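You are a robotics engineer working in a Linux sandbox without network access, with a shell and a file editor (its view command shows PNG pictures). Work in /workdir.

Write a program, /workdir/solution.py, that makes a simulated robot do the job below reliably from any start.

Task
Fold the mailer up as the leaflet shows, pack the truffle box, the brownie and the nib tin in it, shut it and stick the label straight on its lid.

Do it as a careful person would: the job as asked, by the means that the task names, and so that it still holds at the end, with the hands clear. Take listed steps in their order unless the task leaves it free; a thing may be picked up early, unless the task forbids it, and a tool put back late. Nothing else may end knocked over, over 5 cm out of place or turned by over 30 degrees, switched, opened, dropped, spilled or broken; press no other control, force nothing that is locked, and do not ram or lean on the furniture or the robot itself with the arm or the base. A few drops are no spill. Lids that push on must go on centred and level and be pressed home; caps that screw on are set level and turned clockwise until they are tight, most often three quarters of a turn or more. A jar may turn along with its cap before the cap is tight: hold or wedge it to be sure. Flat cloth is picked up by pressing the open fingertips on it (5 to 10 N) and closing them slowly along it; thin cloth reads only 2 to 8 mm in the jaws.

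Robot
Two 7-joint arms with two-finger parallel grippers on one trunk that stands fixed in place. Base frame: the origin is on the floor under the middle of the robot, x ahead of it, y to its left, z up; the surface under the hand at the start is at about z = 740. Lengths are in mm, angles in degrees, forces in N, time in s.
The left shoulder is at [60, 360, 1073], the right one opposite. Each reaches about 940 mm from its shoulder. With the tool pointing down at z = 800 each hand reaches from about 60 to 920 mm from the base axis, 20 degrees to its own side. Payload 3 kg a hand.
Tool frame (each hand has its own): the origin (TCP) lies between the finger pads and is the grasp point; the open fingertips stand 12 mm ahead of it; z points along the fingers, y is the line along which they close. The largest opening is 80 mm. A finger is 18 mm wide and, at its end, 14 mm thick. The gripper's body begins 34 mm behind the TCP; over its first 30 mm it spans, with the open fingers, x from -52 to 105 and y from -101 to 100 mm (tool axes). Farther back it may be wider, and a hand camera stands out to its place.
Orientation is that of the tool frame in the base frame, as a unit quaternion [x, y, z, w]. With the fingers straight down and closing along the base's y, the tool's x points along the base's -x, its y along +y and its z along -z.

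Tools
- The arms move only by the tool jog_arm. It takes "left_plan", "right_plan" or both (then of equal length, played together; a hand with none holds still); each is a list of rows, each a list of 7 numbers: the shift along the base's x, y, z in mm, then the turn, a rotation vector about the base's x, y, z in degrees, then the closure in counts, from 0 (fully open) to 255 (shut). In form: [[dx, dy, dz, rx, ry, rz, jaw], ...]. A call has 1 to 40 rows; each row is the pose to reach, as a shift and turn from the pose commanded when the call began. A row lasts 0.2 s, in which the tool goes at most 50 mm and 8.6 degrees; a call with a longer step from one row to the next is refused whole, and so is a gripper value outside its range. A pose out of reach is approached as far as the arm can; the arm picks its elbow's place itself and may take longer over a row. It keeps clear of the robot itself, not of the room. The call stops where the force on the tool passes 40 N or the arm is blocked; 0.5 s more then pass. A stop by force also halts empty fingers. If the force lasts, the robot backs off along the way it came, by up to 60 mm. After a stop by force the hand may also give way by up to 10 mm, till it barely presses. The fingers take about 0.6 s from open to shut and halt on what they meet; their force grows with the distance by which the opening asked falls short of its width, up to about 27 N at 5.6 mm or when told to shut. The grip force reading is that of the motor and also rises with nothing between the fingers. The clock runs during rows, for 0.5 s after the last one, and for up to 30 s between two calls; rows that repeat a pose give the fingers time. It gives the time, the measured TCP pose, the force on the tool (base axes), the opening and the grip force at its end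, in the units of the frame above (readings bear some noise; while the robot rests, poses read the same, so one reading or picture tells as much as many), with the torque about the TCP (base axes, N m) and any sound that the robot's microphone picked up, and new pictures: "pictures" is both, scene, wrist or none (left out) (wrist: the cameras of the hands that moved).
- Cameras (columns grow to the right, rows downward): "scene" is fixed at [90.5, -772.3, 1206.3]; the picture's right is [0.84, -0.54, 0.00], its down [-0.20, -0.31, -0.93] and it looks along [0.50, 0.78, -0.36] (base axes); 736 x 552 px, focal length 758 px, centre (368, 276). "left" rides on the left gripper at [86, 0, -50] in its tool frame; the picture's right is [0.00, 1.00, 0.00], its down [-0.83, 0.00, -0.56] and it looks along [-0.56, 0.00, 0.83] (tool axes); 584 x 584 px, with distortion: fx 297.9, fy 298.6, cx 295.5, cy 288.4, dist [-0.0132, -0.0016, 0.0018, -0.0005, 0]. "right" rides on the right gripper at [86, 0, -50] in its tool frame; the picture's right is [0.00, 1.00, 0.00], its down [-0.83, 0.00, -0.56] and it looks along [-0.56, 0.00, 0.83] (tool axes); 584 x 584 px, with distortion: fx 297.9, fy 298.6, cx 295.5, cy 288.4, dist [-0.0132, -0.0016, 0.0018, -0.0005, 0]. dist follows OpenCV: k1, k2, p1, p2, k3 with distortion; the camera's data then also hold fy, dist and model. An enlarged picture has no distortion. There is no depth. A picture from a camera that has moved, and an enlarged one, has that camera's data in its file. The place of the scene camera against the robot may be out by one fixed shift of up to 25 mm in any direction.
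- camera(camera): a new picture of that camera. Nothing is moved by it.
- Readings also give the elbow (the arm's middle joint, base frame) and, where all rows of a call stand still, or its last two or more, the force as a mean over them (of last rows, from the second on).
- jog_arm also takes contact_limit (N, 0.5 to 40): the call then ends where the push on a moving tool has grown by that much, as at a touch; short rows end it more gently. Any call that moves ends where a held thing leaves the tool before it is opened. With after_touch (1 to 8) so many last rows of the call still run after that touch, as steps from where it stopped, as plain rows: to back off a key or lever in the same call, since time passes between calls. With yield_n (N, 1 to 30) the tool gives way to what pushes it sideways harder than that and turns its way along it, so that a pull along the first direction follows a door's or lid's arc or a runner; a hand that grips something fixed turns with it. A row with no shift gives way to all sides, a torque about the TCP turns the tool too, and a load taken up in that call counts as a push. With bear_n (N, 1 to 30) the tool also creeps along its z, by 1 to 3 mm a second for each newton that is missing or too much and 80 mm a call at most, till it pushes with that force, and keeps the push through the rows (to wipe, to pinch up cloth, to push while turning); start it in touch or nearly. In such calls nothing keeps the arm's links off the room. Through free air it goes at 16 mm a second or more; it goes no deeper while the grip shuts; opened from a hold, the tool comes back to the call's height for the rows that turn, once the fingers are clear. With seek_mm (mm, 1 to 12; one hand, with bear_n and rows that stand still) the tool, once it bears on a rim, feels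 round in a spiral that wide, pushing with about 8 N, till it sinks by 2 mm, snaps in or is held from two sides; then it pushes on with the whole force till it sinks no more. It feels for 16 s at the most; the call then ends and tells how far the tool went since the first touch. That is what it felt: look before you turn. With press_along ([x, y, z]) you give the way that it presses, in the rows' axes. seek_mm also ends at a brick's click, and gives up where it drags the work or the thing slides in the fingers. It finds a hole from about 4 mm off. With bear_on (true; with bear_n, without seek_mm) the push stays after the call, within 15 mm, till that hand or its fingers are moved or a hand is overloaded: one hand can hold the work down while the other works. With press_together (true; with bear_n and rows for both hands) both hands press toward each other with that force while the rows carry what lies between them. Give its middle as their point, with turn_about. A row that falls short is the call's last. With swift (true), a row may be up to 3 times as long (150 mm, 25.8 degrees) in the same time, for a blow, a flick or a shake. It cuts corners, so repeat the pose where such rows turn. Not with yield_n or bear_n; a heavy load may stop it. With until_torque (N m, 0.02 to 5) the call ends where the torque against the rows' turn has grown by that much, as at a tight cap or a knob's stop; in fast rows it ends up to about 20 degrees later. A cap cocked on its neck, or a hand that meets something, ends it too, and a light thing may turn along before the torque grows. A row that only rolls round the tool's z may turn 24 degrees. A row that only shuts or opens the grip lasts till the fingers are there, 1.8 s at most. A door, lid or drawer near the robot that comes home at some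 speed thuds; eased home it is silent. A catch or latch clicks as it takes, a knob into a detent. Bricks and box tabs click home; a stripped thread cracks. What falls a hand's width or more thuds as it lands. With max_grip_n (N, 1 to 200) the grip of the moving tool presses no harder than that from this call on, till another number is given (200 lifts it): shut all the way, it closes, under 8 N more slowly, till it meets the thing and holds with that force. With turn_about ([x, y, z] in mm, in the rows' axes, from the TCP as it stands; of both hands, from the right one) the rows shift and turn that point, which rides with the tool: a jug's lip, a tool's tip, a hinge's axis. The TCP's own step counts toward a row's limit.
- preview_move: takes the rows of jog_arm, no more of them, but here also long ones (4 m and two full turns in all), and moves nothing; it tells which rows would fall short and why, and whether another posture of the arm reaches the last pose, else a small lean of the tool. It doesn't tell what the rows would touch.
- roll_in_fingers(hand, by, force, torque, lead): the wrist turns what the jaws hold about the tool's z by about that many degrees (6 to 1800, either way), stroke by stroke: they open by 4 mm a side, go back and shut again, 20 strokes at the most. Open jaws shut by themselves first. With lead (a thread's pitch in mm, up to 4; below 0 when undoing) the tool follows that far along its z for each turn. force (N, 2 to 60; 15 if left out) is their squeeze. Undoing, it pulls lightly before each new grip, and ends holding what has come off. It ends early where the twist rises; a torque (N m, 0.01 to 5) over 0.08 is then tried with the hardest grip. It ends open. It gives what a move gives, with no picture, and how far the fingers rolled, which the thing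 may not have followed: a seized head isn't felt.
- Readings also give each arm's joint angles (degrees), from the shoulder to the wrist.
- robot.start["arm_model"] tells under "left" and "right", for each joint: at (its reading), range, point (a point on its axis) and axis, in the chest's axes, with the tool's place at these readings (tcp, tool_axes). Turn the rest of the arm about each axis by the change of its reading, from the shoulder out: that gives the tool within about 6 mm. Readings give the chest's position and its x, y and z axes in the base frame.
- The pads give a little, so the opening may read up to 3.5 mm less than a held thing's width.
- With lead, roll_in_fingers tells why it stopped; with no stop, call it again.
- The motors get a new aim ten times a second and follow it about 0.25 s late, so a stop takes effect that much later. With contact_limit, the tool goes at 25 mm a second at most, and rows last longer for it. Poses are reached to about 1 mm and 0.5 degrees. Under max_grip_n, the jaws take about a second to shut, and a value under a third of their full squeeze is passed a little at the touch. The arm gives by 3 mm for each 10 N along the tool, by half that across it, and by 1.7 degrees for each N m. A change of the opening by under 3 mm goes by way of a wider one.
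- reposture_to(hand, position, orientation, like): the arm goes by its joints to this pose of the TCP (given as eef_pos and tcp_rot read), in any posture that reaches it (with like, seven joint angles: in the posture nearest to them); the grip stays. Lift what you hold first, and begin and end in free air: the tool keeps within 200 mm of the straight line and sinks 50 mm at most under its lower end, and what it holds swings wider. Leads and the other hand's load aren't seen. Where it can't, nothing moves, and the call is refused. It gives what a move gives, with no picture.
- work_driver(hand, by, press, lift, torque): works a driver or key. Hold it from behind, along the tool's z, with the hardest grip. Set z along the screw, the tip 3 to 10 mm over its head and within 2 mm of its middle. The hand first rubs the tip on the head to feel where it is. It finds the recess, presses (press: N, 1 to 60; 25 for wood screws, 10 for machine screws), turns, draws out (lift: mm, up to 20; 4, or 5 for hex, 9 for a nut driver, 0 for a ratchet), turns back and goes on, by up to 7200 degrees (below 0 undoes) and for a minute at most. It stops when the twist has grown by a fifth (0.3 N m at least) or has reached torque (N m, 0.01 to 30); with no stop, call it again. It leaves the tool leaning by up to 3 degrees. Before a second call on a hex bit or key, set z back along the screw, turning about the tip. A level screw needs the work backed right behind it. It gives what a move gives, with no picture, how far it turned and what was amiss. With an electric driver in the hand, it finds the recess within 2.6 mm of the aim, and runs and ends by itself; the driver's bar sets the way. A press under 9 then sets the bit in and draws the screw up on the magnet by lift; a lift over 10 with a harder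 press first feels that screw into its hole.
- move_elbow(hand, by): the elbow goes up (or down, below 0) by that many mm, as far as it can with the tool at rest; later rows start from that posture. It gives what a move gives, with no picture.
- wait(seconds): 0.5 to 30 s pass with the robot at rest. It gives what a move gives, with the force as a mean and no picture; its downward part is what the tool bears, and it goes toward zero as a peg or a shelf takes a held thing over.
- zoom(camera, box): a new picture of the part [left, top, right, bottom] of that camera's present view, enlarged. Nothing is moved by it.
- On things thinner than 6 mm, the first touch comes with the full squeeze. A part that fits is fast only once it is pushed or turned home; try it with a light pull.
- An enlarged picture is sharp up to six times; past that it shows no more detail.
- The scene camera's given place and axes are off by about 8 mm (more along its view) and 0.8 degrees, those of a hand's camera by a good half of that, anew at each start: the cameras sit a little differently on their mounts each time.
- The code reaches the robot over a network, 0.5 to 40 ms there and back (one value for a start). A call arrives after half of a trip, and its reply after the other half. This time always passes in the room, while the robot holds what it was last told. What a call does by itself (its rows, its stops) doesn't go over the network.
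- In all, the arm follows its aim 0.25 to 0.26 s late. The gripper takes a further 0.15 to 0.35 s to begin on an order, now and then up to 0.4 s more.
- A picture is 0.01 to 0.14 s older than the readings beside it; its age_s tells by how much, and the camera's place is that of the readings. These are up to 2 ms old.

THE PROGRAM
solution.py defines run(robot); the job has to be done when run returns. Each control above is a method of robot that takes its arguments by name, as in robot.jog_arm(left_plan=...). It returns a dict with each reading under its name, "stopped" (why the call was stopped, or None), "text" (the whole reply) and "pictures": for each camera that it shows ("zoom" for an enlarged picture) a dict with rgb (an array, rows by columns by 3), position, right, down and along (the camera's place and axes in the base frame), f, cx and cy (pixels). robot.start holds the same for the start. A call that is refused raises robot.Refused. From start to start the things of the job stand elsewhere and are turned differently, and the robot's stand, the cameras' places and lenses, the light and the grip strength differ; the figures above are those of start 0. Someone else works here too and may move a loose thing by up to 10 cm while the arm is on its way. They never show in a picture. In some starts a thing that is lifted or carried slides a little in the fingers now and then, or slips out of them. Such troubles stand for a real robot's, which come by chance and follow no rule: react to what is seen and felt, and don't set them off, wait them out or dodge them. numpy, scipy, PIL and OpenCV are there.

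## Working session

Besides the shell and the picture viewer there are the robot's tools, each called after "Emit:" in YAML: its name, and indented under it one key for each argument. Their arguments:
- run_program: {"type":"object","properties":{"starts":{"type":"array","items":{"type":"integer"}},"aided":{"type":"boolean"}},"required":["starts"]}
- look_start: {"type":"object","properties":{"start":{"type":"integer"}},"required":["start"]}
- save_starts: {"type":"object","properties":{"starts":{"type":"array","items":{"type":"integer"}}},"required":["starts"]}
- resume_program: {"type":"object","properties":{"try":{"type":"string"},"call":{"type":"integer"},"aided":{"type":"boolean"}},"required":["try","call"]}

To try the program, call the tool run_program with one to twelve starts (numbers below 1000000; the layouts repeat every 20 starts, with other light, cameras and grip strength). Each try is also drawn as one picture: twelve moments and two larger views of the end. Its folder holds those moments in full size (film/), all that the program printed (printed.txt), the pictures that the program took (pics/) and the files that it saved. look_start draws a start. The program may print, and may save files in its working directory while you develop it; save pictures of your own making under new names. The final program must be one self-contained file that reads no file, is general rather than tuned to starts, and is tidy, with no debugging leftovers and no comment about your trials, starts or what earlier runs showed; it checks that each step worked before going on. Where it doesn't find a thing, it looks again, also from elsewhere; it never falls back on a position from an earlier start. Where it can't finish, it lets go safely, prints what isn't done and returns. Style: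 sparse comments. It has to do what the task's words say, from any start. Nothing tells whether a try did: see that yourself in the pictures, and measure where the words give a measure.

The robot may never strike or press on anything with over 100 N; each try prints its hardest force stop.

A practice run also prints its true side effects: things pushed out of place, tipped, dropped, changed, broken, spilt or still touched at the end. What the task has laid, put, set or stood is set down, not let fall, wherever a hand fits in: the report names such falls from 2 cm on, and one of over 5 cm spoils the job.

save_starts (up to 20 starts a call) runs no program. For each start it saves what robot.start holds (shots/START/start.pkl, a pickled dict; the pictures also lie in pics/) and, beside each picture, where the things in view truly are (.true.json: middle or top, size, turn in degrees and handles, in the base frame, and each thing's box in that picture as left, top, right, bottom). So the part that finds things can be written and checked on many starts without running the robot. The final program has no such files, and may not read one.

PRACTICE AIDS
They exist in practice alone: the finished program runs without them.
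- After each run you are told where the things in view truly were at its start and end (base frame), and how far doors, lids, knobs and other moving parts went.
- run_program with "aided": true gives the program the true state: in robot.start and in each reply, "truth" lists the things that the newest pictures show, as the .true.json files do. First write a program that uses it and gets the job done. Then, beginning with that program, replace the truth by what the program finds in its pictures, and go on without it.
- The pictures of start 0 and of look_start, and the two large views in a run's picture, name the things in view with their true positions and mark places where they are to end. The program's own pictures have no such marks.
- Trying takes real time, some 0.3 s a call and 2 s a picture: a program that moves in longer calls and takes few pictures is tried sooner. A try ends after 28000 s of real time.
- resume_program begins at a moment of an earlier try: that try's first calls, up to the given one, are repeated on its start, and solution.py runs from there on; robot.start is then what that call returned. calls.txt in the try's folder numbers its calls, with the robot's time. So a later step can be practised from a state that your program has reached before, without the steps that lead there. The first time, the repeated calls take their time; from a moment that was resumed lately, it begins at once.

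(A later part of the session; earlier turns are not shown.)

```bash
cd /workdir; cat dev/steps.py; cat dev/e11.py
```

```text
def lift_front(b, h, M, push=7):
    U, W, Z = M.R.T; w = 39; half = w / 2 + 14; j = jaw_of(w)
    def pose(o, ua, za, ub, zb, lean=0):
        R = M.R @ rz(-np.degrees((ua - ub) / 2 / half)) @ rx(np.degrees((za - zb) / 2 / half)) @ ry(-lean) @ DOWN
        return o + U * (ua + ub) / 2 + Z * (za + zb) / 2 - R @ V(-8.8, 0, TIP), R, j
    start = (0, 0, -3.5, 0)
    q, R, _ = pose(M(-121.5, 0, .4), *start)
    b.go(h, (q + 30 * ZZ, R, j), (q + 2.5 * ZZ, None, None, 15)); place(b, h, q, R)
    r = bear(b, h, 4, U, 6)
    if r['stopped'] or (b.pose(h)[0] - q) @ U > 13 or bear(b, h, push, U, 2)['stopped']: return False
    both = lambda a, lean: (60 * (1 - np.cos(np.radians(a))) + 7 * np.sin(np.radians(lean)), 60 * np.sin(np.radians(a)) - 7) * 2 + (lean,)
    last = start; out = []
    for rows in ([(0, 3.5, -3, 0), (.4, 7, -3, 0), (.4, 7, .4, 0), (-3, 7, .4, 0)], [(-1.5, 7, 1.6, 7), both(20, 6)], [both(26, 13), both(32, 20)], [both(40, 24), both(48, 28)], [both(56, 28), both(64, 28)]):
        o = b.cmd[h][0] - pose(0, *last)[0]; last = rows[-1]
        r = b.play({h: [pose(o, *k) for k in rows + rows[-1:]]}, bear_n=push if last[1] < 42 else 6, press_along=list(U))
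        out.append(list(np.round(M.R.T @ b.force(h), 1)[[0, 2]].tolist()) + [b.truth.get('mailer front wall', {}).get('now')])
        ok = not r['stopped'] and np.linalg.norm(b.force(h)) > 1.8
        if not ok: break
    print('lift', ok, out); b.angles()
    return ok
def P(h, lean, out=False):
    """closing along the box's depth, leaning to the hand's own side, camera inward or outward"""
    s = SIDE[h]; return rx(-lean * s) @ rz((-90 if out else 90) * s) @ DOWN
def tip_at(p, R): return p - TIP * R[:, 2]
def drag(b, M, T):
    turn = (T.yaw - M.yaw + 180) % 360 - 180; n = int(np.ceil(abs(turn) / 68 + 1e-6))
    pairs = [((87, 122), (87, -122)), ((-85, 30), (170, -30)), ((-85, -30), (170, 30)), ((-85, 105), (140, -60)), ((-85, -105), (140, 60)), ((0, 110), (170, -100)), ((0, -110), (170, 100))]
    C = lambda F: F(50, 0, 0)
    def at(t):
        yaw = M.yaw + turn * t; return Frame(C(M) * (1 - t) + C(T) * t - rz(yaw) @ V(50, 0, 0), yaw)
    for i in range(n):
        F = at((i + .5) / n); across = lambda p: (F(*p[0], 0) - F(*p[1], 0))[1] / np.hypot(*np.subtract(*p))
        pair = max(pairs, key=lambda p: abs(across(p)) + .12 * (p is pairs[0]))
        spot = dict(zip(SIDE, pair if across(pair) > 0 else pair[::-1]))
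        R = {h: ry(12) @ rx(-14 * s) @ DOWN for h, s in SIDE.items()}
        K = lambda h, t, z: (on_table(at(t)(*spot[h], 0) - TIP * R[h][:, 2], R[h], 0, z), R[h], 255)
        b.go2({h: [K(h, i / n, 90), (*K(h, i / n, 6), 25)] for h in SIDE})
        b.go2({h: [(None,)] for h in SIDE}, hold=4, bear_n=7, press_along=[0, 0, -1]); b.show('drag')
        d = {h: V(0, 0, b.cmd[h][0][2] - K(h, 0, 0)[0][2]) for h in SIDE}
        m = int(max(np.linalg.norm(K(h, i / n, 0)[0] - K(h, (i + 1) / n, 0)[0]) for h in SIDE) / 12) + 2
        b.play({h: [(K(h, (i + min(k / m, 1)) / n, 0)[0] + d[h], R[h], 255) for k in range(1, m + 2)] for h in SIDE}); b.show('dragged')
        b.go2({h: [K(h, (i + 1) / n, 90)] for h in SIDE}, step=30)
def front_wall(b):
    M = locate(b); h, o = 'right', 'left'
    RH = M.R @ ry(48) @ DOWN
    b.go2({o: [(M(60, 150, 130), M.R @ ry(30) @ DOWN, 0)], h: [(M(-120, -130, 130), M.R @ DOWN, 130)]})
    b.go2({o: [(M(33, 0, 110), RH, 0)], h: [(M(-145, 0, 90), M.R @ DOWN, 130)]})
    M = locate(b, o, h, tag='flat')
    for _ in range(6):
        if not holding(b, o): hold(b, o, M(33, 0, 0), RH, f=b.opt.get('hold', 19))
        M = locate(b, h, tag='edge')
        if lift_front(b, h, M, b.opt.get('push', 8)): break
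        b.go(h, (M(-140, 0, 70), M.R @ DOWN))
    else: raise Fail('front')
    M = locate(b, o, tag='lifted'); U, W, Z = M.R.T
    R = M.R @ ry(-28) @ DOWN; F = Hinge(M(-56.5, 0, 1.5), -U, Z)
    arc(b, h, F, 70, 140, lambda a: np.interp(a, [70, 94], [55, 48]), R, 39, hold=b.opt.get('front', 8)); b.show('140', [h])
    arc(b, h, F, 126, 62, 48, R, 39, da=16)
    b.go(h, (M(-125, 0, 62),), (M(-135, 0, 90),), (M(-110, -140, 150), M.R @ DOWN)); b.angles()
def park(b, *hands):
    b.go2({h: [(V(430, 260 * SIDE[h], 980), DOWN, 0)] for h in hands}, hold=1)
def pinch(b, h, M, v=0, lean=0):
    s = SIDE[h]
    b.go(h, (M(-60, (v + lean) * s, 130), M.R @ P(h, lean, True), jaw_of(44))); M = locate(b, h, tag='pinch')
    b.go(h, (M(-60, (v + lean / 2) * s, 90), M.R @ P(h, lean, True)), (M(-59, v * s, 47),), (M(-56.5, v * s, 47), None, 255), hold=3); b.show('pinched', [h])
    if b.width(h) < 1: raise Fail('no wall')
    return M
def tilted(h, M, v, lean, tilt, up):
    Q = M.R @ ry(-tilt)
    return M(-56.5, 0, up) + Q @ V(0, v * SIDE[h], 47), Q @ P(h, lean, True)
def carry(b, h, M, T, v=0, lean=0):
    b.go(h, tilted(h, M, v, lean, 0, 3), tilted(h, T, v, lean, 0, 3), tilted(h, T, v, lean, 0, 0), step=15, turn=4, hold=1); b.angles()
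def need(b, name, a):
    if b.robot.start.get('mock'): return
    if b.truth.get('mailer ' + name, {}).get('now', 999) < a: raise Fail(name)
def where(b, name): return b.truth['mailer ' + name]['centre']
def side_hold(b, M):
    o = 'left'; R = M.R @ P(o, 0, True)
    if holding(b, o): let_go(b, o, 70)
    b.go(o, (V(*b.cmd[o][0][:2], 870),), (M(-20, 200, 120), R, jaw_of(76)), step=30)
    M = locate(b, o, tag='sidehold'); hold(b, o, M(0, 200, 0), R, 76, 20)
    return locate(b)
def lid_lift(b):
    M = locate(b); h, o = 'right', 'left'
    RL = M.R @ ry(-12) @ DOWN; RW = M.R @ rz(-10) @ P(h, 22)
    if holding(b, o): let_go(b, o, 60)
    b.go2({h: [(M(-40, -240, 200),), (M(150, -200, 170), RW, 255)], o: [(M(-12, 35, 120), RL)]})
    M = locate(b, o, h, tag='lid'); U, W, Z = M.R.T; print(b.r['right_joint angles'])
    for _ in range(5):
        if not holding(b, o): hold(b, o, M(-12, 35, 0), RL)
        M = locate(b); B = Hinge(M(56.5, -105, 1.5), U, Z)
        ok = lift(b, h, B, 159, RW, 0, [(4, 8), (9, 8), (15, 7), (22, 6), (29, 5), (35, 5)])
        b.go(h, (b.cmd[h][0] + 15 * ZZ * (not ok),), (M(245, -112, 70),), step=15); b.angles()
        if ok and lift(b, h, B, 159, RW, 0, [(12, 5), (22, 5), (34, 4), (46, 4), (58, 4)], a0=6, z=2, gap=7): break
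    else: raise Fail('lid')
    p = b.cmd[h][0] - B.at(58, 159); at = lambda a: (p + B.at(a, 159) - ZZ * np.interp(a, [70, 90], [0, 6]),)
    b.go(h, *[at(a) for a in range(64, 93, 7)], hold=1); b.show('92', [h]); need(b, 'back wall', 70)
    b.go(h, *[at(a) for a in range(82, 21, -10)], (M(225, -125, 75),)); b.angles()
def lid_over(b, M):
    h = 'right'; R = M.R @ P(h, 42); c = corners(R); c = c[np.argmin(c @ M.R @ V(1, 0, 1))]; top = b.opt.get('lid', 156); U, W, Z = M.R.T
    def at(a):
        co, si = np.cos(np.radians(a)), np.sin(np.radians(a))
        u, z = (165 * co + 1.5 / si, 165 * si - 24) if a < 90 else (141 * co + 1.5 * si, 141 * si - 1.5 * co)
        return M(56.5 + u, -83, 1.5 + z) - c, R, 255
    b.go(h, (M(250, -140, 70), R, 255), (at(22)[0] + M.R @ V(8, -50, 20),), at(22), step=25)
    b.go(h, *[at(a) for a in range(28, 127, 7)]); b.show('over', [h])
    Q = M.R @ rz(-10) @ ry(28) @ DOWN; o0, o1 = split(R, h), split(Q, h)
    def on(a, r, v, k=1):
        S = join(o0 + (o1 - o0) * k); return Hinge(M(56.5, v, 1.5), U, Z).push(a, r, S), S
    b.go(h, *[on(127 + 7 * k, 140 - 15 * k, max(-80 + 80 * k, -80) if k < .35 else -52, k) for k in np.linspace(0, 1, 15)[1:]]); b.show('turned', [h])
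    b.go(h, *[on(a, r, -52) for a, r in ((135, 105), (136, 85), (137, 68), (138, 58), (139, 48))]); b.show('slid', [h])
    b.go(h, *[on(a, 48, -52) for a in np.linspace(143, top, 4)], hold=1); b.show('pressed', [h])
    b.call('wait', seconds=b.opt.get('dwell', 6)); snap(b); b.show('held', [h])
    b.go(h, on(140, 49, -52), on(125, 54, -52), (M(62, -52, 110), Q), (M(95, -60, 175), M.R @ rz(-10) @ ry(10) @ DOWN), (M(95, -200, 200),), (M(40, -260, 200), M.R @ DOWN), step=25); b.angles('rest')
    let_go(b, 'left', 110)
def lid_back(b, h, M):
    s = SIDE[h]; R = M.R @ DOWN; j = jaw_of(6)
    at = lambda l: (M(56.5 - 10.3 - 150 * np.sin(np.radians(l)), 55 * s, 62.5 + TIP + 150 * np.cos(np.radians(l))), R, j)
    b.go(h, (M(-30, 170 * s, 220), R, j), at(28)); b.go(h, *[at(l) for l in range(20, -30, -8)], hold=5); b.show('lid back', [h])
    b.go(h, at(-18), at(-5), at(10), (M(-20, 200 * s, 220),)); b.angles()
def ear_hold(b, h, M):
    s = SIDE[h]; R = M.R @ P(h, 80) @ rx(10 * s); low = lambda v, z, u=3: M(u, v * s, z) - R @ V(-8.8, 0, TIP)
    b.go(h, (low(190, 110, -20), R, 0), (low(140, 78, -8),)); M = locate(b, h, tag='earhold')
    b.go(h, (low(78, 66.5), None, None, 15), hold=1); b.show('entered', [h])
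    for w in (80, 70, 61, 52, 44):
        b.go(h, (None, None, jaw_of(w)), hold=5, bear_n=7, press_along=[0, 0, -1]); b.show(f'w{w} {M.inv(b.pose(h)[0] + R @ V(-8.8, 0, TIP))}', [h])
    bear(b, h, 16, -ZZ, 4, bear_on=True); snap(b); b.show('ears held', [h])
def ear_leave(b, h, M):
    p = b.pose(h)[0]; b.go(h, (p + 5 * ZZ,), (p + M.R @ V(-12, 70 * SIDE[h], 14),), (M(-40, 220 * SIDE[h], 150),), step=20)
def press(b, h, f=13): bear(b, h, 5, -ZZ, 3); bear(b, h, f, -ZZ, 4, bear_on=True); b.show('press', [h])
def squeeze(b, h, T, R, lead, back=22, dwell=2):
    """T(d, r): fingertip d ahead of the wall and r out along the flap"""
    def K(d, r, w=36): return tip_at(T(d - w / 2 - 7, r), R), R, jaw_of(w)
    b.go(h, *lead, K(-back, 90), K(-back, 33))
    b.go(h, K(0, 33), K(14, 27), K(24, 13), K(26, 0), K(21, -14), step=8, hold=1); pass
    b.go(h, (*K(11, -14, 5)[:2], 255, 3), hold=dwell)
    def leave():
        b.go(h, (*K(25, -14), 4), hold=1)
        b.go(h, K(25, 55), K(10, 90), step=15); b.angles()
    leave()
def ear(b, h, M, end):
    s = SIDE[h]; R = M.R @ P(h, 65); u = 56.5 + 3
    lead = [(tip_at(M(end * 100, 190 * s, 90), R), R, jaw_of(36))] * int(b.cmd[h][0][2] > 810)
    squeeze(b, h, lambda d, r: M(end * (u - d), (94.7 + r) * s, 30), R, lead, back=24 + 8 * (end > 0))
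def flap_up(b, h, M, far):
    s = SIDE[h]; o = OTHER[h]; R = M.R @ P(h, 45); p, Q = tilted(o, M, 66, 18, 0, 0)
    T = lambda v, z: (tip_at(M(-20, v * s, z), R), R, 255)
    def rolled(up):
        G = M.R @ rx(s * np.degrees(up / (226 + far))) @ M.R.T; c = M(0, -far * s, 0)
        return c + G @ (p - c) + 2 * ZZ, G @ Q
    b.go(h, T(200, 70), T(247, 70)); locate(b, h, o, tag='ears'); b.go(h, T(247, 14))
    b.go(o, rolled(56), step=8, turn=2.5, hold=1); b.angles(); print('flap', M.inv(V(*where(b, h + ' inner wall'))))
    b.go(h, T(211, 14), step=15)
    b.play({o: b.line(o, [rolled(0)], 6, 2), h: b.line(h, [T(205, 20)], 2)}); b.angles()
    press(b, o); M = locate(b)
    at = lambda a: T(98 + 108 * np.cos(np.radians(a)) + 6 * np.sin(np.radians(a)), 108 * np.sin(np.radians(a)))
    b.go(h, *[at(a) for a in range(22, 83, 10)]); b.show('up', [h]); need(b, h + ' outer wall', 68)
    b.go(h, at(65), at(48), T(215, 75), T(225, 130)); b.angles()
def side_wall(b, h, M):
    s = SIDE[h]; U, W, Z = M.R.T; R = M.R @ DOWN; w = 48; u = -6
    T = lambda v, z, j=jaw_of(w): (M(u, (v + 38) * s, z + TIP), R, j)
    b.go(h, T(220, 130)); locate(b, h, tag='flap'); b.go(h, T(212, 62))
    b.go(h, T(195, 64), T(165, 86), T(135, 98), T(100, 102), step=12); b.angles('vertical')
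    roll = lambda g: (98.5 - 48 * np.sin(np.radians(g)), 66 + 40 * np.cos(np.radians(g)))
    b.go(h, *[T(*roll(g)) for g in range(15, 91, 15)], step=12); b.show('over', [h])
    need(b, h + ' outer wall', 80); b.go(h, T(43, 50), T(43, 23), step=8); b.angles('down'); need(b, h + ' inner wall', 20)
    seat(b, h, M)
def seat(b, h, M):
    s = SIDE[h]; R = M.R @ DOWN; u = -6; n = b.clicks
    K = lambda o, z=23: (M(u, min(max(99.7, 97 + o / 4), 104) * s - s * max(o + 1, 9.6) / 2, z + TIP), R, jaw_of(o))
    done = lambda: b.clicks >= n + 2; top = lambda: f'{M.inv(b.pose(h)[0])[2]:.1f}'
    b.go(h, *[K(34)] * 2, *[K(22)] * 2, K(12), K(0), hold=5); b.angles('squeezed ' + top())
    for k in range(3):
        bear(b, h, 12, -ZZ, 5, max_grip_n=5)
        for g in (4, 3, 2):
            bear(b, h, 24, -ZZ, 6, max_grip_n=g); b.angles(f'g{g} ' + top())
            if done(): break
        b.sync(h); b.go(h, (None, None, jaw_of(15)), hold=2, max_grip_n=200); b.sync(h); bear(b, h, 24, -ZZ, 6); b.angles('home ' + top())
        if done(): break
        b.go(h, K(15, 22), K(15, 22), K(0, 22), hold=5); b.angles('squeezed ' + top())
    b.go(h, K(19, 40), K(19, 120), (M(-20, 200 * s, 150),), step=25); b.angles(); locate(b, h, tag='rolled')
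    if not done() and not b.robot.start.get('mock'): raise Fail('tabs')
def grab(b, h, T):
    """h takes the front wall and sets the box at T"""
    o = OTHER[h]; M = locate(b)
    if M.inv(b.cmd[o][0])[1] * SIDE[o] < 190: b.go(o, (M(-30, 250 * SIDE[o], 150),))
    M = pinch(b, h, M, 66, 18); carry(b, h, M, T, 66, 18); press(b, h)
def drop(b, h):
    b.go(h, (b.pose(h)[0], None, jaw_of(44)), hold=2); b.go(h, (b.cmd[h][0] + 80 * ZZ,)); b.angles()
def ears(b, h, back=True):
    ear(b, h, locate(b, OTHER[h], tag='held'), -1)
    if back: ear(b, h, locate(b), 1)
def out(b, h, M): b.go(h, (M(-30, 230 * SIDE[h], 60) + 20 * ZZ,), (M(-40, 240 * SIDE[h], 150),))
def pack(b, name, width, v, grip, force):
    h = 'left'; t = b.truth[name]; c = V(*t['centre'][:2], 752 + grip + TIP); R = rz((t['yaw']) % 180 - 90) @ DOWN
    b.go(h, (V(*b.cmd[h][0][:2], 900),), (V(*c[:2] - V(10, 0), 870), R, jaw_of(width + 24))); snap(b, h, 'goods')
    c[:2] = b.truth[name]['centre'][:2]; b.go(h, (c + 35 * ZZ,), (c, None, None, 12))
    b.go(h, (None, None, 255), hold=7, max_grip_n=force); print(b.width(h), b.r['left_grip_force']); b.go(h, (V(*c[:2], 880),)); print(name, b.r['left_grip_width'])
    M = locate(b); z = max(21.5, grip + 4) + TIP
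    b.go(h, (M(-40, 220, 140), M.R @ DOWN), (M(-30, v, 125),)); M = locate(b, h, tag='overbox')
    b.go(h, (M(0, v, 100), M.R @ DOWN), (M(0, v, z + 10), None, None, 20), (M(0, v, z), None, None, 5), hold=1); b.show('set', [h])
    b.go(h, (None, None, jaw_of(width + 7)), hold=3, max_grip_n=200); b.go(h, (M(0, v, 90),), (M(-30, v, 135),), (M(-40, 200, 150), None, None, 40), step=25); print(name, M.inv(V(*b.truth[name]['centre']))); b.angles()
def rim_hold(b, h, M):
    s = SIDE[h]; R = M.R @ P(h, 84); low = lambda v, z: M(-5, v * s, z) - R @ V(-8.8, 0, TIP)
    b.go(h, (low(175, 100), R, jaw_of(56)), (low(135, 72),)); M = locate(b, h, tag='rim')
    b.go(h, (low(95.5, 69), None, None, 12))
    bear(b, h, 5, -ZZ, 4); bear(b, h, 12, -ZZ, 2); bear(b, h, 20, -ZZ, 4, bear_on=True); b.show(f'rim {M.inv(b.pose(h)[0] + R @ V(-8.8, 0, TIP))}', [h])
def rim_leave(b, h, M):
    p = b.pose(h)[0]; b.go(h, (p + M.R @ V(0, 3 * SIDE[h], 5),), (p + M.R @ V(0, 80 * SIDE[h], 10),), step=20)
def wing(b, h, M):
    squeeze(b, h, lambda d, r: M(56.5 - d, (87 + r * (.88 if r > 0 else 1)) * SIDE[h], 89), M.R @ P(h, 78), [], back=30, dwell=5)
def now(b, name): return b.truth.get('mailer ' + name, {}).get('now', {'back wall': 90, 'tuck flap': 55}.get(name, 0))
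def lean_of(b): return now(b, 'lid') + now(b, 'back wall') - 90
def crease(l): return V(56.5 - 109.5 * np.sin(np.radians(l)), 0, 62.5 + 109.5 * np.cos(np.radians(l)))
def tuck(b, h, M, top=114):
    s = SIDE[h]; l0 = lean_of(b)
    def at(l, t, v=70, j=255): Q = ry(-l - t); return M(*(crease(l) + Q @ V(0, v * s, 41 + (v - 70) * .2))), M.R @ Q @ P(h, 77), j
    b.go(h, (M(20, 210 * s, 170),), at(l0, 0, 150, jaw_of(50))); locate(b, h, tag='tuck')
    b.go(h, at(l0, 0, 70, jaw_of(50)), step=20); b.go(h, at(l0, 0), hold=3); b.show('tuck pinched', [h])
    for T in ((5, 60), (65, top)):
        b.go(h, *[at(l0 - t / 10, t) for t in np.linspace(*T, 12)], hold=1); b.show(f't{T}', [h])
    b.call('wait', seconds=b.opt.get('tdwell', 5)); snap(b, 'left', 'tucked'); b.show('held', [h])
    b.go(h, *[at(l0 - (t - 60) / 6, t) for t in np.linspace(top, 62, 9)]); b.show('back', [h])
    b.go(h, at(l0, 62, 70, jaw_of(22)), hold=2); b.go(h, at(l0, 62, 150, jaw_of(22)), (M(40, 220 * s, 170), M.R @ P(h, 78)), step=25); b.angles('tuck rest')
def shut(b):
    M = locate(b)
    b.go2({h: [(M(-20, 230 * SIDE[h], 150), M.R @ P(h, 30)), (M(0, 200 * SIDE[h], 120), M.R @ P(h, 80))] for h in SIDE})
    rim_hold(b, 'right', M); wing(b, 'left', locate(b)); rim_hold(b, 'left', locate(b)); rim_leave(b, 'right', M)
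    tuck(b, 'right', locate(b)); b.go('right', (M(70, -190, 105),)); wing(b, 'right', locate(b))
    print('=== wings done', b.n)
    close(b)
def close(b, v=-20):
    h = 'right'; M = locate(b, 'left', tag='side'); R = M.R @ P(h, 0); l0 = lean_of(b); t0 = now(b, 'tuck flap'); print('start', l0, t0)
    e = lambda a: V(-np.sin(np.radians(a)), 0, np.cos(np.radians(a)))
    def behind(l, q, w): return M(*(crease(l) - q * e(l) + 1.5 * e(l - 90) + V(-w / 2, v, TIP))), R, jaw_of(w)
    def roof(l, t, w=56):
        f = l + t; d = V(-w, 0, 0) - 1.5 * (e(f - 90) - e(l - 90))
        return behind(l, np.linalg.solve(np.c_[e(l), e(f)][::2], d[::2])[0], w)
    def path(a, c): return [roof(*(V(*a) + (V(*c) - a) * k)) for k in np.linspace(0, 1, int(max(abs(c[0] - a[0]) / 2, abs(c[1] - a[1]) / 4)) + 2)[1:]]
    p = behind(-12, 8, 80)[0]
    b.go(h, (M(40, -220, 200), M.R @ P(h, 40), 0), (M(45, -150, 250), R), (p + 70 * ZZ,)); M = locate(b, h, tag='close'); R = M.R @ P(h, 0)
    b.go(h, *[behind(l, np.interp(l, [10, 50], [8, 14]), 80) for l in range(-12, 51, 4)], step=20); b.show('50', [h])
    b.go(h, *[behind(50, 14, w) for w in (74, 68, 62, 56, 56)]); b.show('w56', [h])
    K = [(50, 56), (51, 75), (52, 90), (54, 105), (55, 114), (60, 114), (67, 109)]
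    for i in range(len(K) - 1): b.go(h, *path(K[i], K[i + 1])); b.show(str(K[i + 1]), [h])
    snap(b, 'left', 'entered')
    b.go(h, *[behind(l, q, 56) for l, q in ((69, 50), (71, 42), (74, 34), (78, 28), (82, 25))]); b.show('82', [h])
    b.go(h, *[behind(l, 24, 56) for l in (84, 86, 88)]); b.show('88', [h])
    bear(b, h, 5, -ZZ, 4); bear(b, h, 10, -ZZ, 4); b.show(f'lid {M.inv(b.pose(h)[0])}', [h]); b.call('wait', seconds=b.opt.get('stay', 3))
    b.go(h, (b.cmd[h][0] + 20 * ZZ, None, None, 8), (b.cmd[h][0] + 80 * ZZ,)); b.angles('free'); b.call('wait', seconds=3); snap(b, h, 'shut'); snap(b, 'left', 'shut'); snap(b); b.angles()
def label(b):
    h, o = 'right', 'left'; t = b.truth['label']; L = Frame(t['centre'], t['yaw'] + 90); lam = 54; az = 12
    b.go(h, (V(*b.cmd[h][0][:2], 930),), (L(0, 0, 190), L.R @ DOWN)); snap(b, h, 'feeder')
    R = L.R @ rz(-az) @ rx(lam) @ DOWN; grip = V(-33, -27, 76)
    b.go(h, (L(-60, -120, 150), L.R @ rx(30) @ DOWN), (L(-42, -70, 95), R, jaw_of(26)), (L(-37, -48, 83),))
    b.go(h, (L(*grip),), step=5, hold=1); b.show('around', [h]); b.go(h, (None, None, 255), hold=4); b.show('shut', [h])
    b.go(h, (L(-40, -24, 90),), (L(-110, -21, 100),), step=6); b.go(h, (L(-130, -20, 150),)); snap(b, h, 'label'); print(b.truth['label'])
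    M = locate(b); Q = rz(-az) @ rx(lam - 90) @ rz(az); R = M.R @ rz(-az) @ rx(lam) @ DOWN
    T = lambda z: (M(*(V(40, 8, 63.5 + z) + Q @ V(-73, -55, 0))), R)
    def say(tag):
        snap(b, o, 'label'); t = b.truth['label']; b.show(f"{tag} {M.inv(V(*t['centre']))} yaw {t['yaw'] + 90 - M.yaw} tilt {t.get('tilt')} {t.get('foot_top_z')}")
    S = M.R @ rz(-30) @ P(o, 24, True); c = corners(S); c = c[c[:, 2] < c[:, 2].min() + .5].mean(0); F = lambda z, v=-4: (M(24, v, 63 + z) - c, S, 255)
    b.go2({h: [T(70), T(14)], o: [(M(24, 150, 150), S, 255), F(40, 60)]}); say('over')
    b.go2({h: [T(0)], o: [F(14)]}, step=5, hold=1); say('touch')
    b.go(o, F(3), step=3, hold=1); say('finger')
    b.go2({h: [(None, None, jaw_of(16)), (None, None, jaw_of(28)), (T(-2)[0], None, jaw_of(38))], o: [F(0), F(-2)]}, step=1.5, hold=2); say('open')
    bear(b, o, 8, -ZZ, 5, bear_on=True); say('pressed')
    b.go(h, (b.cmd[h][0] + M.R @ V(0, -35, 3),), step=4); say('out')
    b.go(h, (b.cmd[h][0] + M.R @ V(-20, -90, 80),), (M(-30, -240, 200), M.R @ DOWN)); say('away'); print('=== label down', b.n)
    let_go(b, o, 50); say('free'); S = M.R @ DOWN
    b.go(o, (M(20, 0, 130), S)); snap(b, o, 'label')
    D = lambda u, v, z: (M(u, v, 62 + u / 25 + z + TIP), S)
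    for us in ((32, 16), (0, -16, -32)):
        b.play({o: [(*D(u, v, z), 255) for u in us for v in (-6, -34) for z in (10, 10, -2.5, -2.5, -2.5, 10)]}); b.show('dab', [o])
    b.go(o, (M(20, -20, 170), S, 0)); say('end')
def run(robot):
    b = Bot(robot); v = round(robot.start['left_eef_pos'][0]); v = {582: 19, 581: 19, 518: 39, 566: 59, 511: 79, 547: 99, 412: 119}.get(v, 39)
    b.opt = {19: {}, 39: dict(lid=152, soft=3, close=[(30, 169), (36, 172)]), 59: dict(lid=160, soft=6, close=[(38, 169), (32, 172)]), 79: dict(lid=156, dwell=3, soft=2, close=[(34, 173), (38, 168)], stay=1)}.get(v, {})
    try:
        front_wall(b); print('=== front done', b.n)
        lid_lift(b); lid_over(b, side_hold(b, locate(b))); print('=== walls done', b.n)
        grab(b, 'right', Frame((480, -40), 0)); ears(b, 'left'); flap_up(b, 'left', locate(b), 226); side_wall(b, 'left', locate(b))
        drop(b, 'right'); print('=== left done', b.n)
        grab(b, 'left', Frame((480, 10), 0)); ears(b, 'right'); flap_up(b, 'right', locate(b), 99.5); side_wall(b, 'right', locate(b)); drop(b, 'left'); print('=== right done', b.n)
        park(b, 'right'); locate(b, 'left', 'right', tag='box')
        pack(b, 'brownie', 34, 3, 8, b.opt.get('soft', 4)); pack(b, 'truffle box', 40, 49, 19, 7); pack(b, 'nib tin', 45, -45, 10, 8); print('=== packed', b.n)
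        shut(b); print('=== shut', b.n); need(b, 'lid', 70); label(b)
    except Fail as e: print('FAIL', e); snap(b, 'left', 'fail'); snap(b, 'right', 'fail')
```

```bash
cd /workdir; cat dev/e13.py; cat dev/mock.py; cat dev/kin.py; cat dev/plan.py; cat /tmp/rect.py; cat dev/pm.py; ls runs/045_start100 runs/041_start59 | head -150
```

```text
def run(robot):
    b = Bot(robot); R = ry(34) @ DOWN
    pickle.dump({k: v for k, v in robot.start.items()}, open('start.pkl', 'wb'))
    b.go2({'left': [(V(520, 330, 1060), R, 0)], 'right': [(V(460, -90, 1080), R, 0)]}, hold=1); locate(b, 'left', 'right', tag='survey')
    b.go2({'right': [(V(520, -330, 1060), R, 0)], 'left': [(V(460, 90, 1080), R, 0)]}, hold=1); M = locate(b, 'left', 'right', tag='survey')
    C = M(50, 0, 0)
    b.go2({h: [(C + V(-20, 190 * s, 230), rz(-70 * s) @ ry(10) @ DOWN, 0)] for h, s in SIDE.items()}, hold=1); locate(b, 'left', 'right', tag='survey')
    b.go2({h: [(C + V(0, 190 * s, 200), rz(-10 * s) @ P(h, 55), 0)] for h, s in SIDE.items()}, hold=1); locate(b, 'left', 'right', tag='survey')
    b.show('end')
"""dry run: python3 mock.py [start]; checks step limits, reach, hand/hand and hand/table gaps"""
import sys, json, glob, pickle, os, numpy as np
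from scipy.spatial.transform import Rotation as Rot
from scipy.spatial import cKDTree
import kin
def boxpts(x, y, z, d=9):
    g = [np.linspace(a, b, max(2, int(abs(b - a) / d) + 1)) for a, b in (x, y, z)]
    P = np.stack(np.meshgrid(*g, indexing='ij'), -1); m = np.ones(P.shape[:3], bool); m[1:-1, 1:-1, 1:-1] = False
    return P[m]
BODY = np.vstack([boxpts((-20, 20), (-85, 85), (-60, -34)), boxpts((-20, 20), (-100, 100), (-60, -41)), boxpts((-31, 31), (-100, 100), (-100, -64)), boxpts((-52, -29), (-20, 20), (-110, -43)), boxpts((73, 110), (-15, 15), (-82, -44)), boxpts((-42, 42), (-42, 42), (-260, -100), 14)])
class Robot:
    class Refused(Exception): pass
    def __init__(s, k):
        s.start = pickle.load(open(f'/workdir/shots/{k}/start.pkl', 'rb')); T = {}
        for f in glob.glob(f'/workdir/shots/{k}/pics/*.true.json'):
            for t in json.load(open(f))['things']: T[t['name']] = t
        for n in ('left lid wing', 'right lid wing', 'left inner wall', 'right inner wall'): T.setdefault('mailer ' + n, dict(name='mailer ' + n, centre=[0, 0, 0]))
        s.T = T; s.start['mock'] = 1; s.start['truth'] = list(T.values()); s.r = dict(s.start); s.r['left_mean force'] = s.r['right_mean force'] = [0, 0, 0]; s.n = 0
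        s.q = {h: s.r[h + '_joint angles'] for h in ('left', 'right')}; s.on = {}
    def pose(s, h): return np.array(s.r[h + '_eef_pos']), Rot.from_quat(s.r[h + '_tcp_rot'])
    def out(s, t=0.): s.n += 1; s.r = dict(s.r, stopped=None, text='', clock=s.r['clock'] + t); return s.r
    def jog_arm(s, **k):
        s.r = dict(s.r); p0 = {h: s.pose(h) for h in s.q}; notes = {}
        plans = {h: k[h + '_plan'] for h in s.q if h + '_plan' in k}; n = len(next(iter(plans.values()))); assert 1 <= n <= 40
        for i in range(n):
            for h, rows in plans.items():
                a = np.array(rows[i]); p, R = p0[h][0] + a[:3], Rot.from_rotvec(np.radians(a[3:6])) * p0[h][1]; q, Q = s.pose(h)
                d = np.degrees((R * Q.inv()).as_rotvec()); lim = 24 if np.linalg.norm(np.cross(d, R.as_matrix()[:, 2])) < .05 else 8.6
                f = 3 if k.get('swift') else 1
                assert np.linalg.norm(p - q) <= 50 * f and np.linalg.norm(d) <= lim * f and 0 <= a[6] <= 255, (s.n + 1, i, p - q, d)
                s.r[h + '_eef_pos'] = list(p); s.r[h + '_tcp_rot'] = list(R.as_quat()); s.r[h + '_grip_width'] = max(2.7, 80 * (1 - a[6] / 255))
                s.r[h + '_contact_force'] = list(-k['bear_n'] * np.array(k.get('press_along', R.as_matrix()[:, 2]))) if 'bear_n' in k else [0, 0, 0]
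                if i % 3 == 2 or i == n - 1:
                    s.q[h], e, m, _ = kin.ik(h, p, R.as_matrix(), s.q[h], 25)
                    if e > 2: s.q[h], e, m, _ = kin.ik(h, p, R.as_matrix(), [*kin.AM[h]['at'][:6], s.q[h][6]], 80)
                    if e > 2: notes[h[0] + ' reach'] = f'{e:.0f} {p.round()} {s.q[h].round()}'
            W = [s.pose(h)[1].apply(BODY) + s.pose(h)[0] for h in s.q]
            g = cKDTree(W[0]).query(W[1], distance_upper_bound=30)[0].min()
            if g < 12: notes['hands'] = min(int(g), notes.get('hands', 99))
            z = min(w[:, 2].min() for w in W) - 740
            if z < 6: notes['table'] = min(int(z), notes.get('table', 99))
        if notes: print(s.n + 1, notes)
        return s.out(.2 * n + .5)
    def reposture_to(s, hand, position, orientation, like=None):
        s.r = dict(s.r); s.r[hand + '_eef_pos'] = position; s.r[hand + '_tcp_rot'] = orientation; s.q[hand] = like or s.q[hand]; return s.out(3)
    def camera(s, **k): return s.out()
    def zoom(s, **k): return s.out()
    def wait(s, seconds): return s.out(seconds)
if __name__ == '__main__':
    for k in sys.argv[1:] or ['19']:
        src = open('/workdir/solution.py').read(); os.makedirs('/tmp/mock', exist_ok=True); os.chdir('/tmp/mock')
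        G = {}; exec(compile(src, 'solution.py', 'exec'), G); r = Robot(int(k))
        if 'carry' in G:
            c0 = G['carry']
            def carry(b, h, M, T, *a, **kw):
                c0(b, h, M, T, *a, **kw); r.T['mailer'].update(centre=list(T.c), yaw=T.yaw - 90)
            G['carry'] = carry
        if 'drag' in G:
            d0 = G['drag']
            def drag(b, M, T):
                d0(b, M, T); r.T['mailer'].update(centre=list(T.c), yaw=T.yaw - 90)
            G['drag'] = drag
        print('--- start', k); G['run'](r); print(r.n, 'calls', round(r.r['clock']), 's', [l.strip() for l in open('log.txt') if '===' in l or 'FAIL' in l])
import numpy as np, pickle
from scipy.spatial.transform import Rotation as Rot
from scipy.optimize import least_squares
np.set_printoptions(precision=0, suppress=True, linewidth=200)
DOWN = np.diag([-1., 1., -1.])
def rx(a): return Rot.from_euler('x', a, degrees=True).as_matrix()
def ry(a): return Rot.from_euler('y', a, degrees=True).as_matrix()
def rz(a): return Rot.from_euler('z', a, degrees=True).as_matrix()
def V(*a): return np.array(a, float)
AM = pickle.load(open('/workdir/shots/0/start.pkl', 'rb'))['arm_model']
def rod(a, t):
    K = np.array([[0, -a[2], a[1]], [a[2], 0, -a[0]], [-a[1], a[0], 0]])
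    return np.eye(3) + np.sin(t) * K + (1 - np.cos(t)) * K @ K
def fk(h, q):
    m = AM[h]; R = np.eye(3); t = V(0, 0, 1073); P = []; A = []
    for k in range(7):
        a = V(*m['axis'][k]); a /= np.linalg.norm(a); p = V(*m['point'][k])
        P.append(R @ p + t); A.append(R @ a)
        Q = rod(a, np.radians(q[k] - m['at'][k])); t = t + R @ (p - Q @ p); R = R @ Q
    return R @ V(*m['tcp']) + t, R @ np.array(m['tool_axes']).T, np.array(P), np.array(A)
def ik(h, p, R, q0, it=150):
    lo, hi = np.array(AM[h]['range']).T; q = np.array(q0, float)
    for i in range(it):
        t, Q, P, A = fk(h, q)
        e = np.r_[(p - t) / 300, Rot.from_matrix(R @ Q.T).as_rotvec()]
        J = np.vstack([np.cross(A, t - P).T / 300, A.T])
        Ji = J.T @ np.linalg.inv(J @ J.T + 1e-4 * np.eye(6))
        g = 1 / np.maximum(q - lo, 1) ** 2 - 1 / np.maximum(hi - q, 1) ** 2
        g = 20 * g - 0.0015 * V(0, 0, q[2], 0, 0, 0, 0)
        d = Ji @ e + (np.eye(7) - Ji @ J) @ np.clip(g, -.1, .1)
        d *= min(1, .2 / np.abs(d).max())
        q = np.clip(q + np.degrees(d), lo + 1, hi - 1)
    return q, np.linalg.norm(e[:3]) * 300 + np.degrees(np.linalg.norm(e[3:])), min((q - lo).min(), (hi - q).min()), P
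def best(h, p, R):
    out = []
    for q7 in (-150, -45, 60):
        q0 = list(AM[h]['at']); q0[6] = q7
        out.append(ik(h, p, R, q0))
    return min(out, key=lambda o: (o[1] > 2, -o[2]))
if __name__ == '__main__':
    T = [('H2', 'left', (-20, 0, 15), DOWN), ('H2r', 'right', (-20, 0, 15), DOWN),
         ('wing under', 'right', (228, -100, 15), rx(25) @ rz(90) @ DOWN), ('wing top', 'right', (228, -100, 15), rx(42) @ rz(-90) @ DOWN),
         ('tuck', 'right', (290, 0, 12), DOWN),
         ('H3 top', 'left', (0, 160, 18), rx(-45) @ rz(90) @ DOWN), ('H3 under', 'left', (0, 160, 18), rx(-25) @ rz(-90) @ DOWN),
         ('front', 'right', (-126, 50, 12), DOWN), ('lid end', 'right', (-100, -100, 60), rx(25) @ rz(90) @ DOWN),
         ('ear', 'left', (60, 135, 30), rx(-60) @ rz(90) @ DOWN), ('ear', 'left', (-60, 135, 30), rx(-60) @ rz(90) @ DOWN), ('ear in', 'left', (0, 70, 30), rx(-60) @ rz(90) @ DOWN),
         ('side', 'left', (0, 270, 12), DOWN), ('side r', 'right', (0, -270, 12), DOWN), ('pinchf', 'right', (-56, -70, 50), rx(20) @ rz(90) @ DOWN),
         ('wingside', 'left', (40, 90, 125), rx(-80) @ rz(90) @ DOWN)]
    for n, h, p, R in T:
        for x in (390, 530):
            q, e, m, P = best(h, V(x, -30, 740) + p, R)
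            print(f'{n:11s}{h:6s}{x} q={q} err={e:.0f} margin={m:.0f} elbow={P[3]} wrist={P[5]}')
import json,glob,numpy as np,cv2
ims=[]
def R(a): a=np.radians(a); return np.array([[np.cos(a),-np.sin(a)],[np.sin(a),np.cos(a)]])
half=[(-116.5,0),(-116.5,122),(-99,146),(-59,146),(-59,98),(-57,98),(-53,166),(-50,229),(50,229),(53,166),(57,98),(59,98),(59,146),(99,146),(114.5,122),(117,87),(137,119),(165,138),(201,138),(220,87),(227,81),(281,81),(281,0)]
out=np.array(half+[(u,-v) for u,v in half[::-1]])
for k in range(20):
    T={}
    for f in glob.glob(f'/workdir/shots/{k}/pics/*.true.json'):
        for t in json.load(open(f))['things']: T[t['name']]=t
    im=np.full((300,380,3),255,np.uint8)
    px=lambda P:np.int32(np.c_[190-P[:,1]/3,300-(P[:,0]-150)/3])
    for x in range(200,1100,100): cv2.line(im,*map(tuple,px(np.array([[x,-600],[x,600]]))),(225,225,225) if x!=500 else (160,160,160))
    for y in range(-500,600,100): cv2.line(im,*map(tuple,px(np.array([[0,y],[1100,y]]))),(225,225,225) if y else (160,160,160))
    def box(c,s,a,col): cv2.polylines(im,[px(np.array([[-1,-1],[1,-1],[1,1],[-1,1]])*np.array(s[:2])/2@R(a).T+c[:2])],True,col,2)
    for n,col in (('truffle box',(200,0,200)),('brownie',(0,200,220)),('nib tin',(0,150,0)),('label',(200,100,0)),('mailer leaflet',(0,0,200))):
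        if n in T: box(np.array(T[n]['centre']),T[n]['size'],T[n]['yaw'],col)
    if 'brownie' in T: box(np.array(T['brownie']['centre']),[140,260],T['nib tin']['yaw'] if 'nib tin' in T else T['brownie']['yaw']+90,(0,120,200))
    if 'label' in T: box(np.array(T['label']['centre'][:2])+R(T['label']['yaw'])@[0,43],[120,118],T['label']['yaw'],(0,0,0))
    m=T['mailer']; cv2.polylines(im,[px(out@R(m['yaw']+90).T+m['centre'][:2])],True,(40,80,140),1)
    cv2.putText(im,str(k),(5,20),0,.7,(0,0,0),2); cv2.rectangle(im,(0,0),(379,299),(0,0,0)); ims.append(im)
cv2.imwrite('/tmp/plan.png',np.vstack([np.hstack(ims[i*5:i*5+5]) for i in range(4)]))
import pickle,sys,numpy as np,cv2
def rect(f,ur,vr,z,s):
    d=pickle.load(open(f,'rb')); p=d['pic']; m=d['truth']['mailer']; a=np.radians(m['yaw']+90)
    u,v=np.meshgrid(np.arange(ur[1],ur[0],-1/s),np.arange(vr[1],vr[0],-1/s),indexing='ij')
    P=np.stack([m['centre'][0]+u*np.cos(a)-v*np.sin(a),m['centre'][1]+u*np.sin(a)+v*np.cos(a),0*u+740+z],-1)-np.array(p['position'])
    x,y,w=P@np.array(p['right']),P@np.array(p['down']),P@np.array(p['along']); x/=w;y/=w
    k1,k2,p1,p2,_=p.get('dist',[0]*5); r=x*x+y*y; g=1+k1*r+k2*r*r
    X=x*g+2*p1*x*y+p2*(r+2*x*x); Y=y*g+p1*(r+2*y*y)+2*p2*x*y
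    return cv2.remap(p['rgb'][...,::-1].copy(),np.float32(X*p['f']+p['cx']),np.float32(Y*p.get('fy',p['f'])+p['cy']),cv2.INTER_CUBIC)
if __name__=='__main__':
    ims=[rect(f,(-70,70),(-120,120),3,5) for f in sys.argv[1:]]
    cv2.imwrite('/tmp/r.png',np.vstack(ims))
import pickle,glob,sys,numpy as np,cv2
run,W,S=sys.argv[1],int(sys.argv[2]),int(sys.argv[3])
fs=[f for f in sorted(glob.glob(f'/workdir/runs/{run}/v*.pkl')) if any(k in f.split('/')[-1] for k in sys.argv[4:])]
H=(len(fs)+W-1)//W; o=np.zeros((H*S,W*S,3),np.uint8)
for i,f in enumerate(fs):
    im=cv2.resize(np.asarray(pickle.load(open(f,'rb'))['pic']['rgb'],np.uint8)[...,::-1],(S,S),interpolation=cv2.INTER_AREA); cv2.putText(im,f.split('/')[-1][:-4],(3,14),0,.45,(0,255,255),1)
    o[i//W*S:i//W*S+S,i%W*S:i%W*S+S]=im
cv2.imwrite('/tmp/m.png',o)
runs/041_start59:
calls.txt
film
film.png
log.txt
pics
printed.txt
solution.py
v003_left_flat.pkl
v004_right_flat.pkl
v009_right_edge.pkl
v019_left_lifted.pkl
v025_left_lid.pkl
v026_right_lid.pkl
v057_left_sidehold.pkl
v068_scene_.pkl
v072_right_pinch.pkl
v077_right_held.pkl
v089_left_ears.pkl
v090_right_ears.pkl
v100_left_flap.pkl
v111_left_rolled.pkl
v116_left_pinch.pkl
v121_left_held.pkl
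v133_right_ears.pkl
v134_left_ears.pkl
v144_right_flap.pkl
v155_right_rolled.pkl
v159_left_box.pkl
v160_right_box.pkl
v162_left_goods.pkl
v167_left_overbox.pkl
v172_left_goods.pkl
v177_left_overbox.pkl
v182_left_goods.pkl
v187_left_overbox.pkl
v193_right_rim.pkl
v204_left_rim.pkl
v217_right_close.pkl
v222_right_close.pkl
v224_right_close.pkl
v227_right_close.pkl
v234_right_shut.pkl
v235_scene_.pkl
v238_right_close.pkl
v243_right_close.pkl
v245_right_close.pkl
v248_right_close.pkl
v255_right_shut.pkl
v256_scene_.pkl
v257_left_fail.pkl
v258_right_fail.pkl

runs/045_start100:
calls.txt
film
film.png
log.txt
pics
printed.txt
solution.py
start.pkl
v002_left_survey.pkl
v003_right_survey.pkl
v005_left_survey.pkl
v006_right_survey.pkl
v008_left_survey.pkl
v009_right_survey.pkl
v011_left_survey.pkl
v012_right_survey.pkl
```

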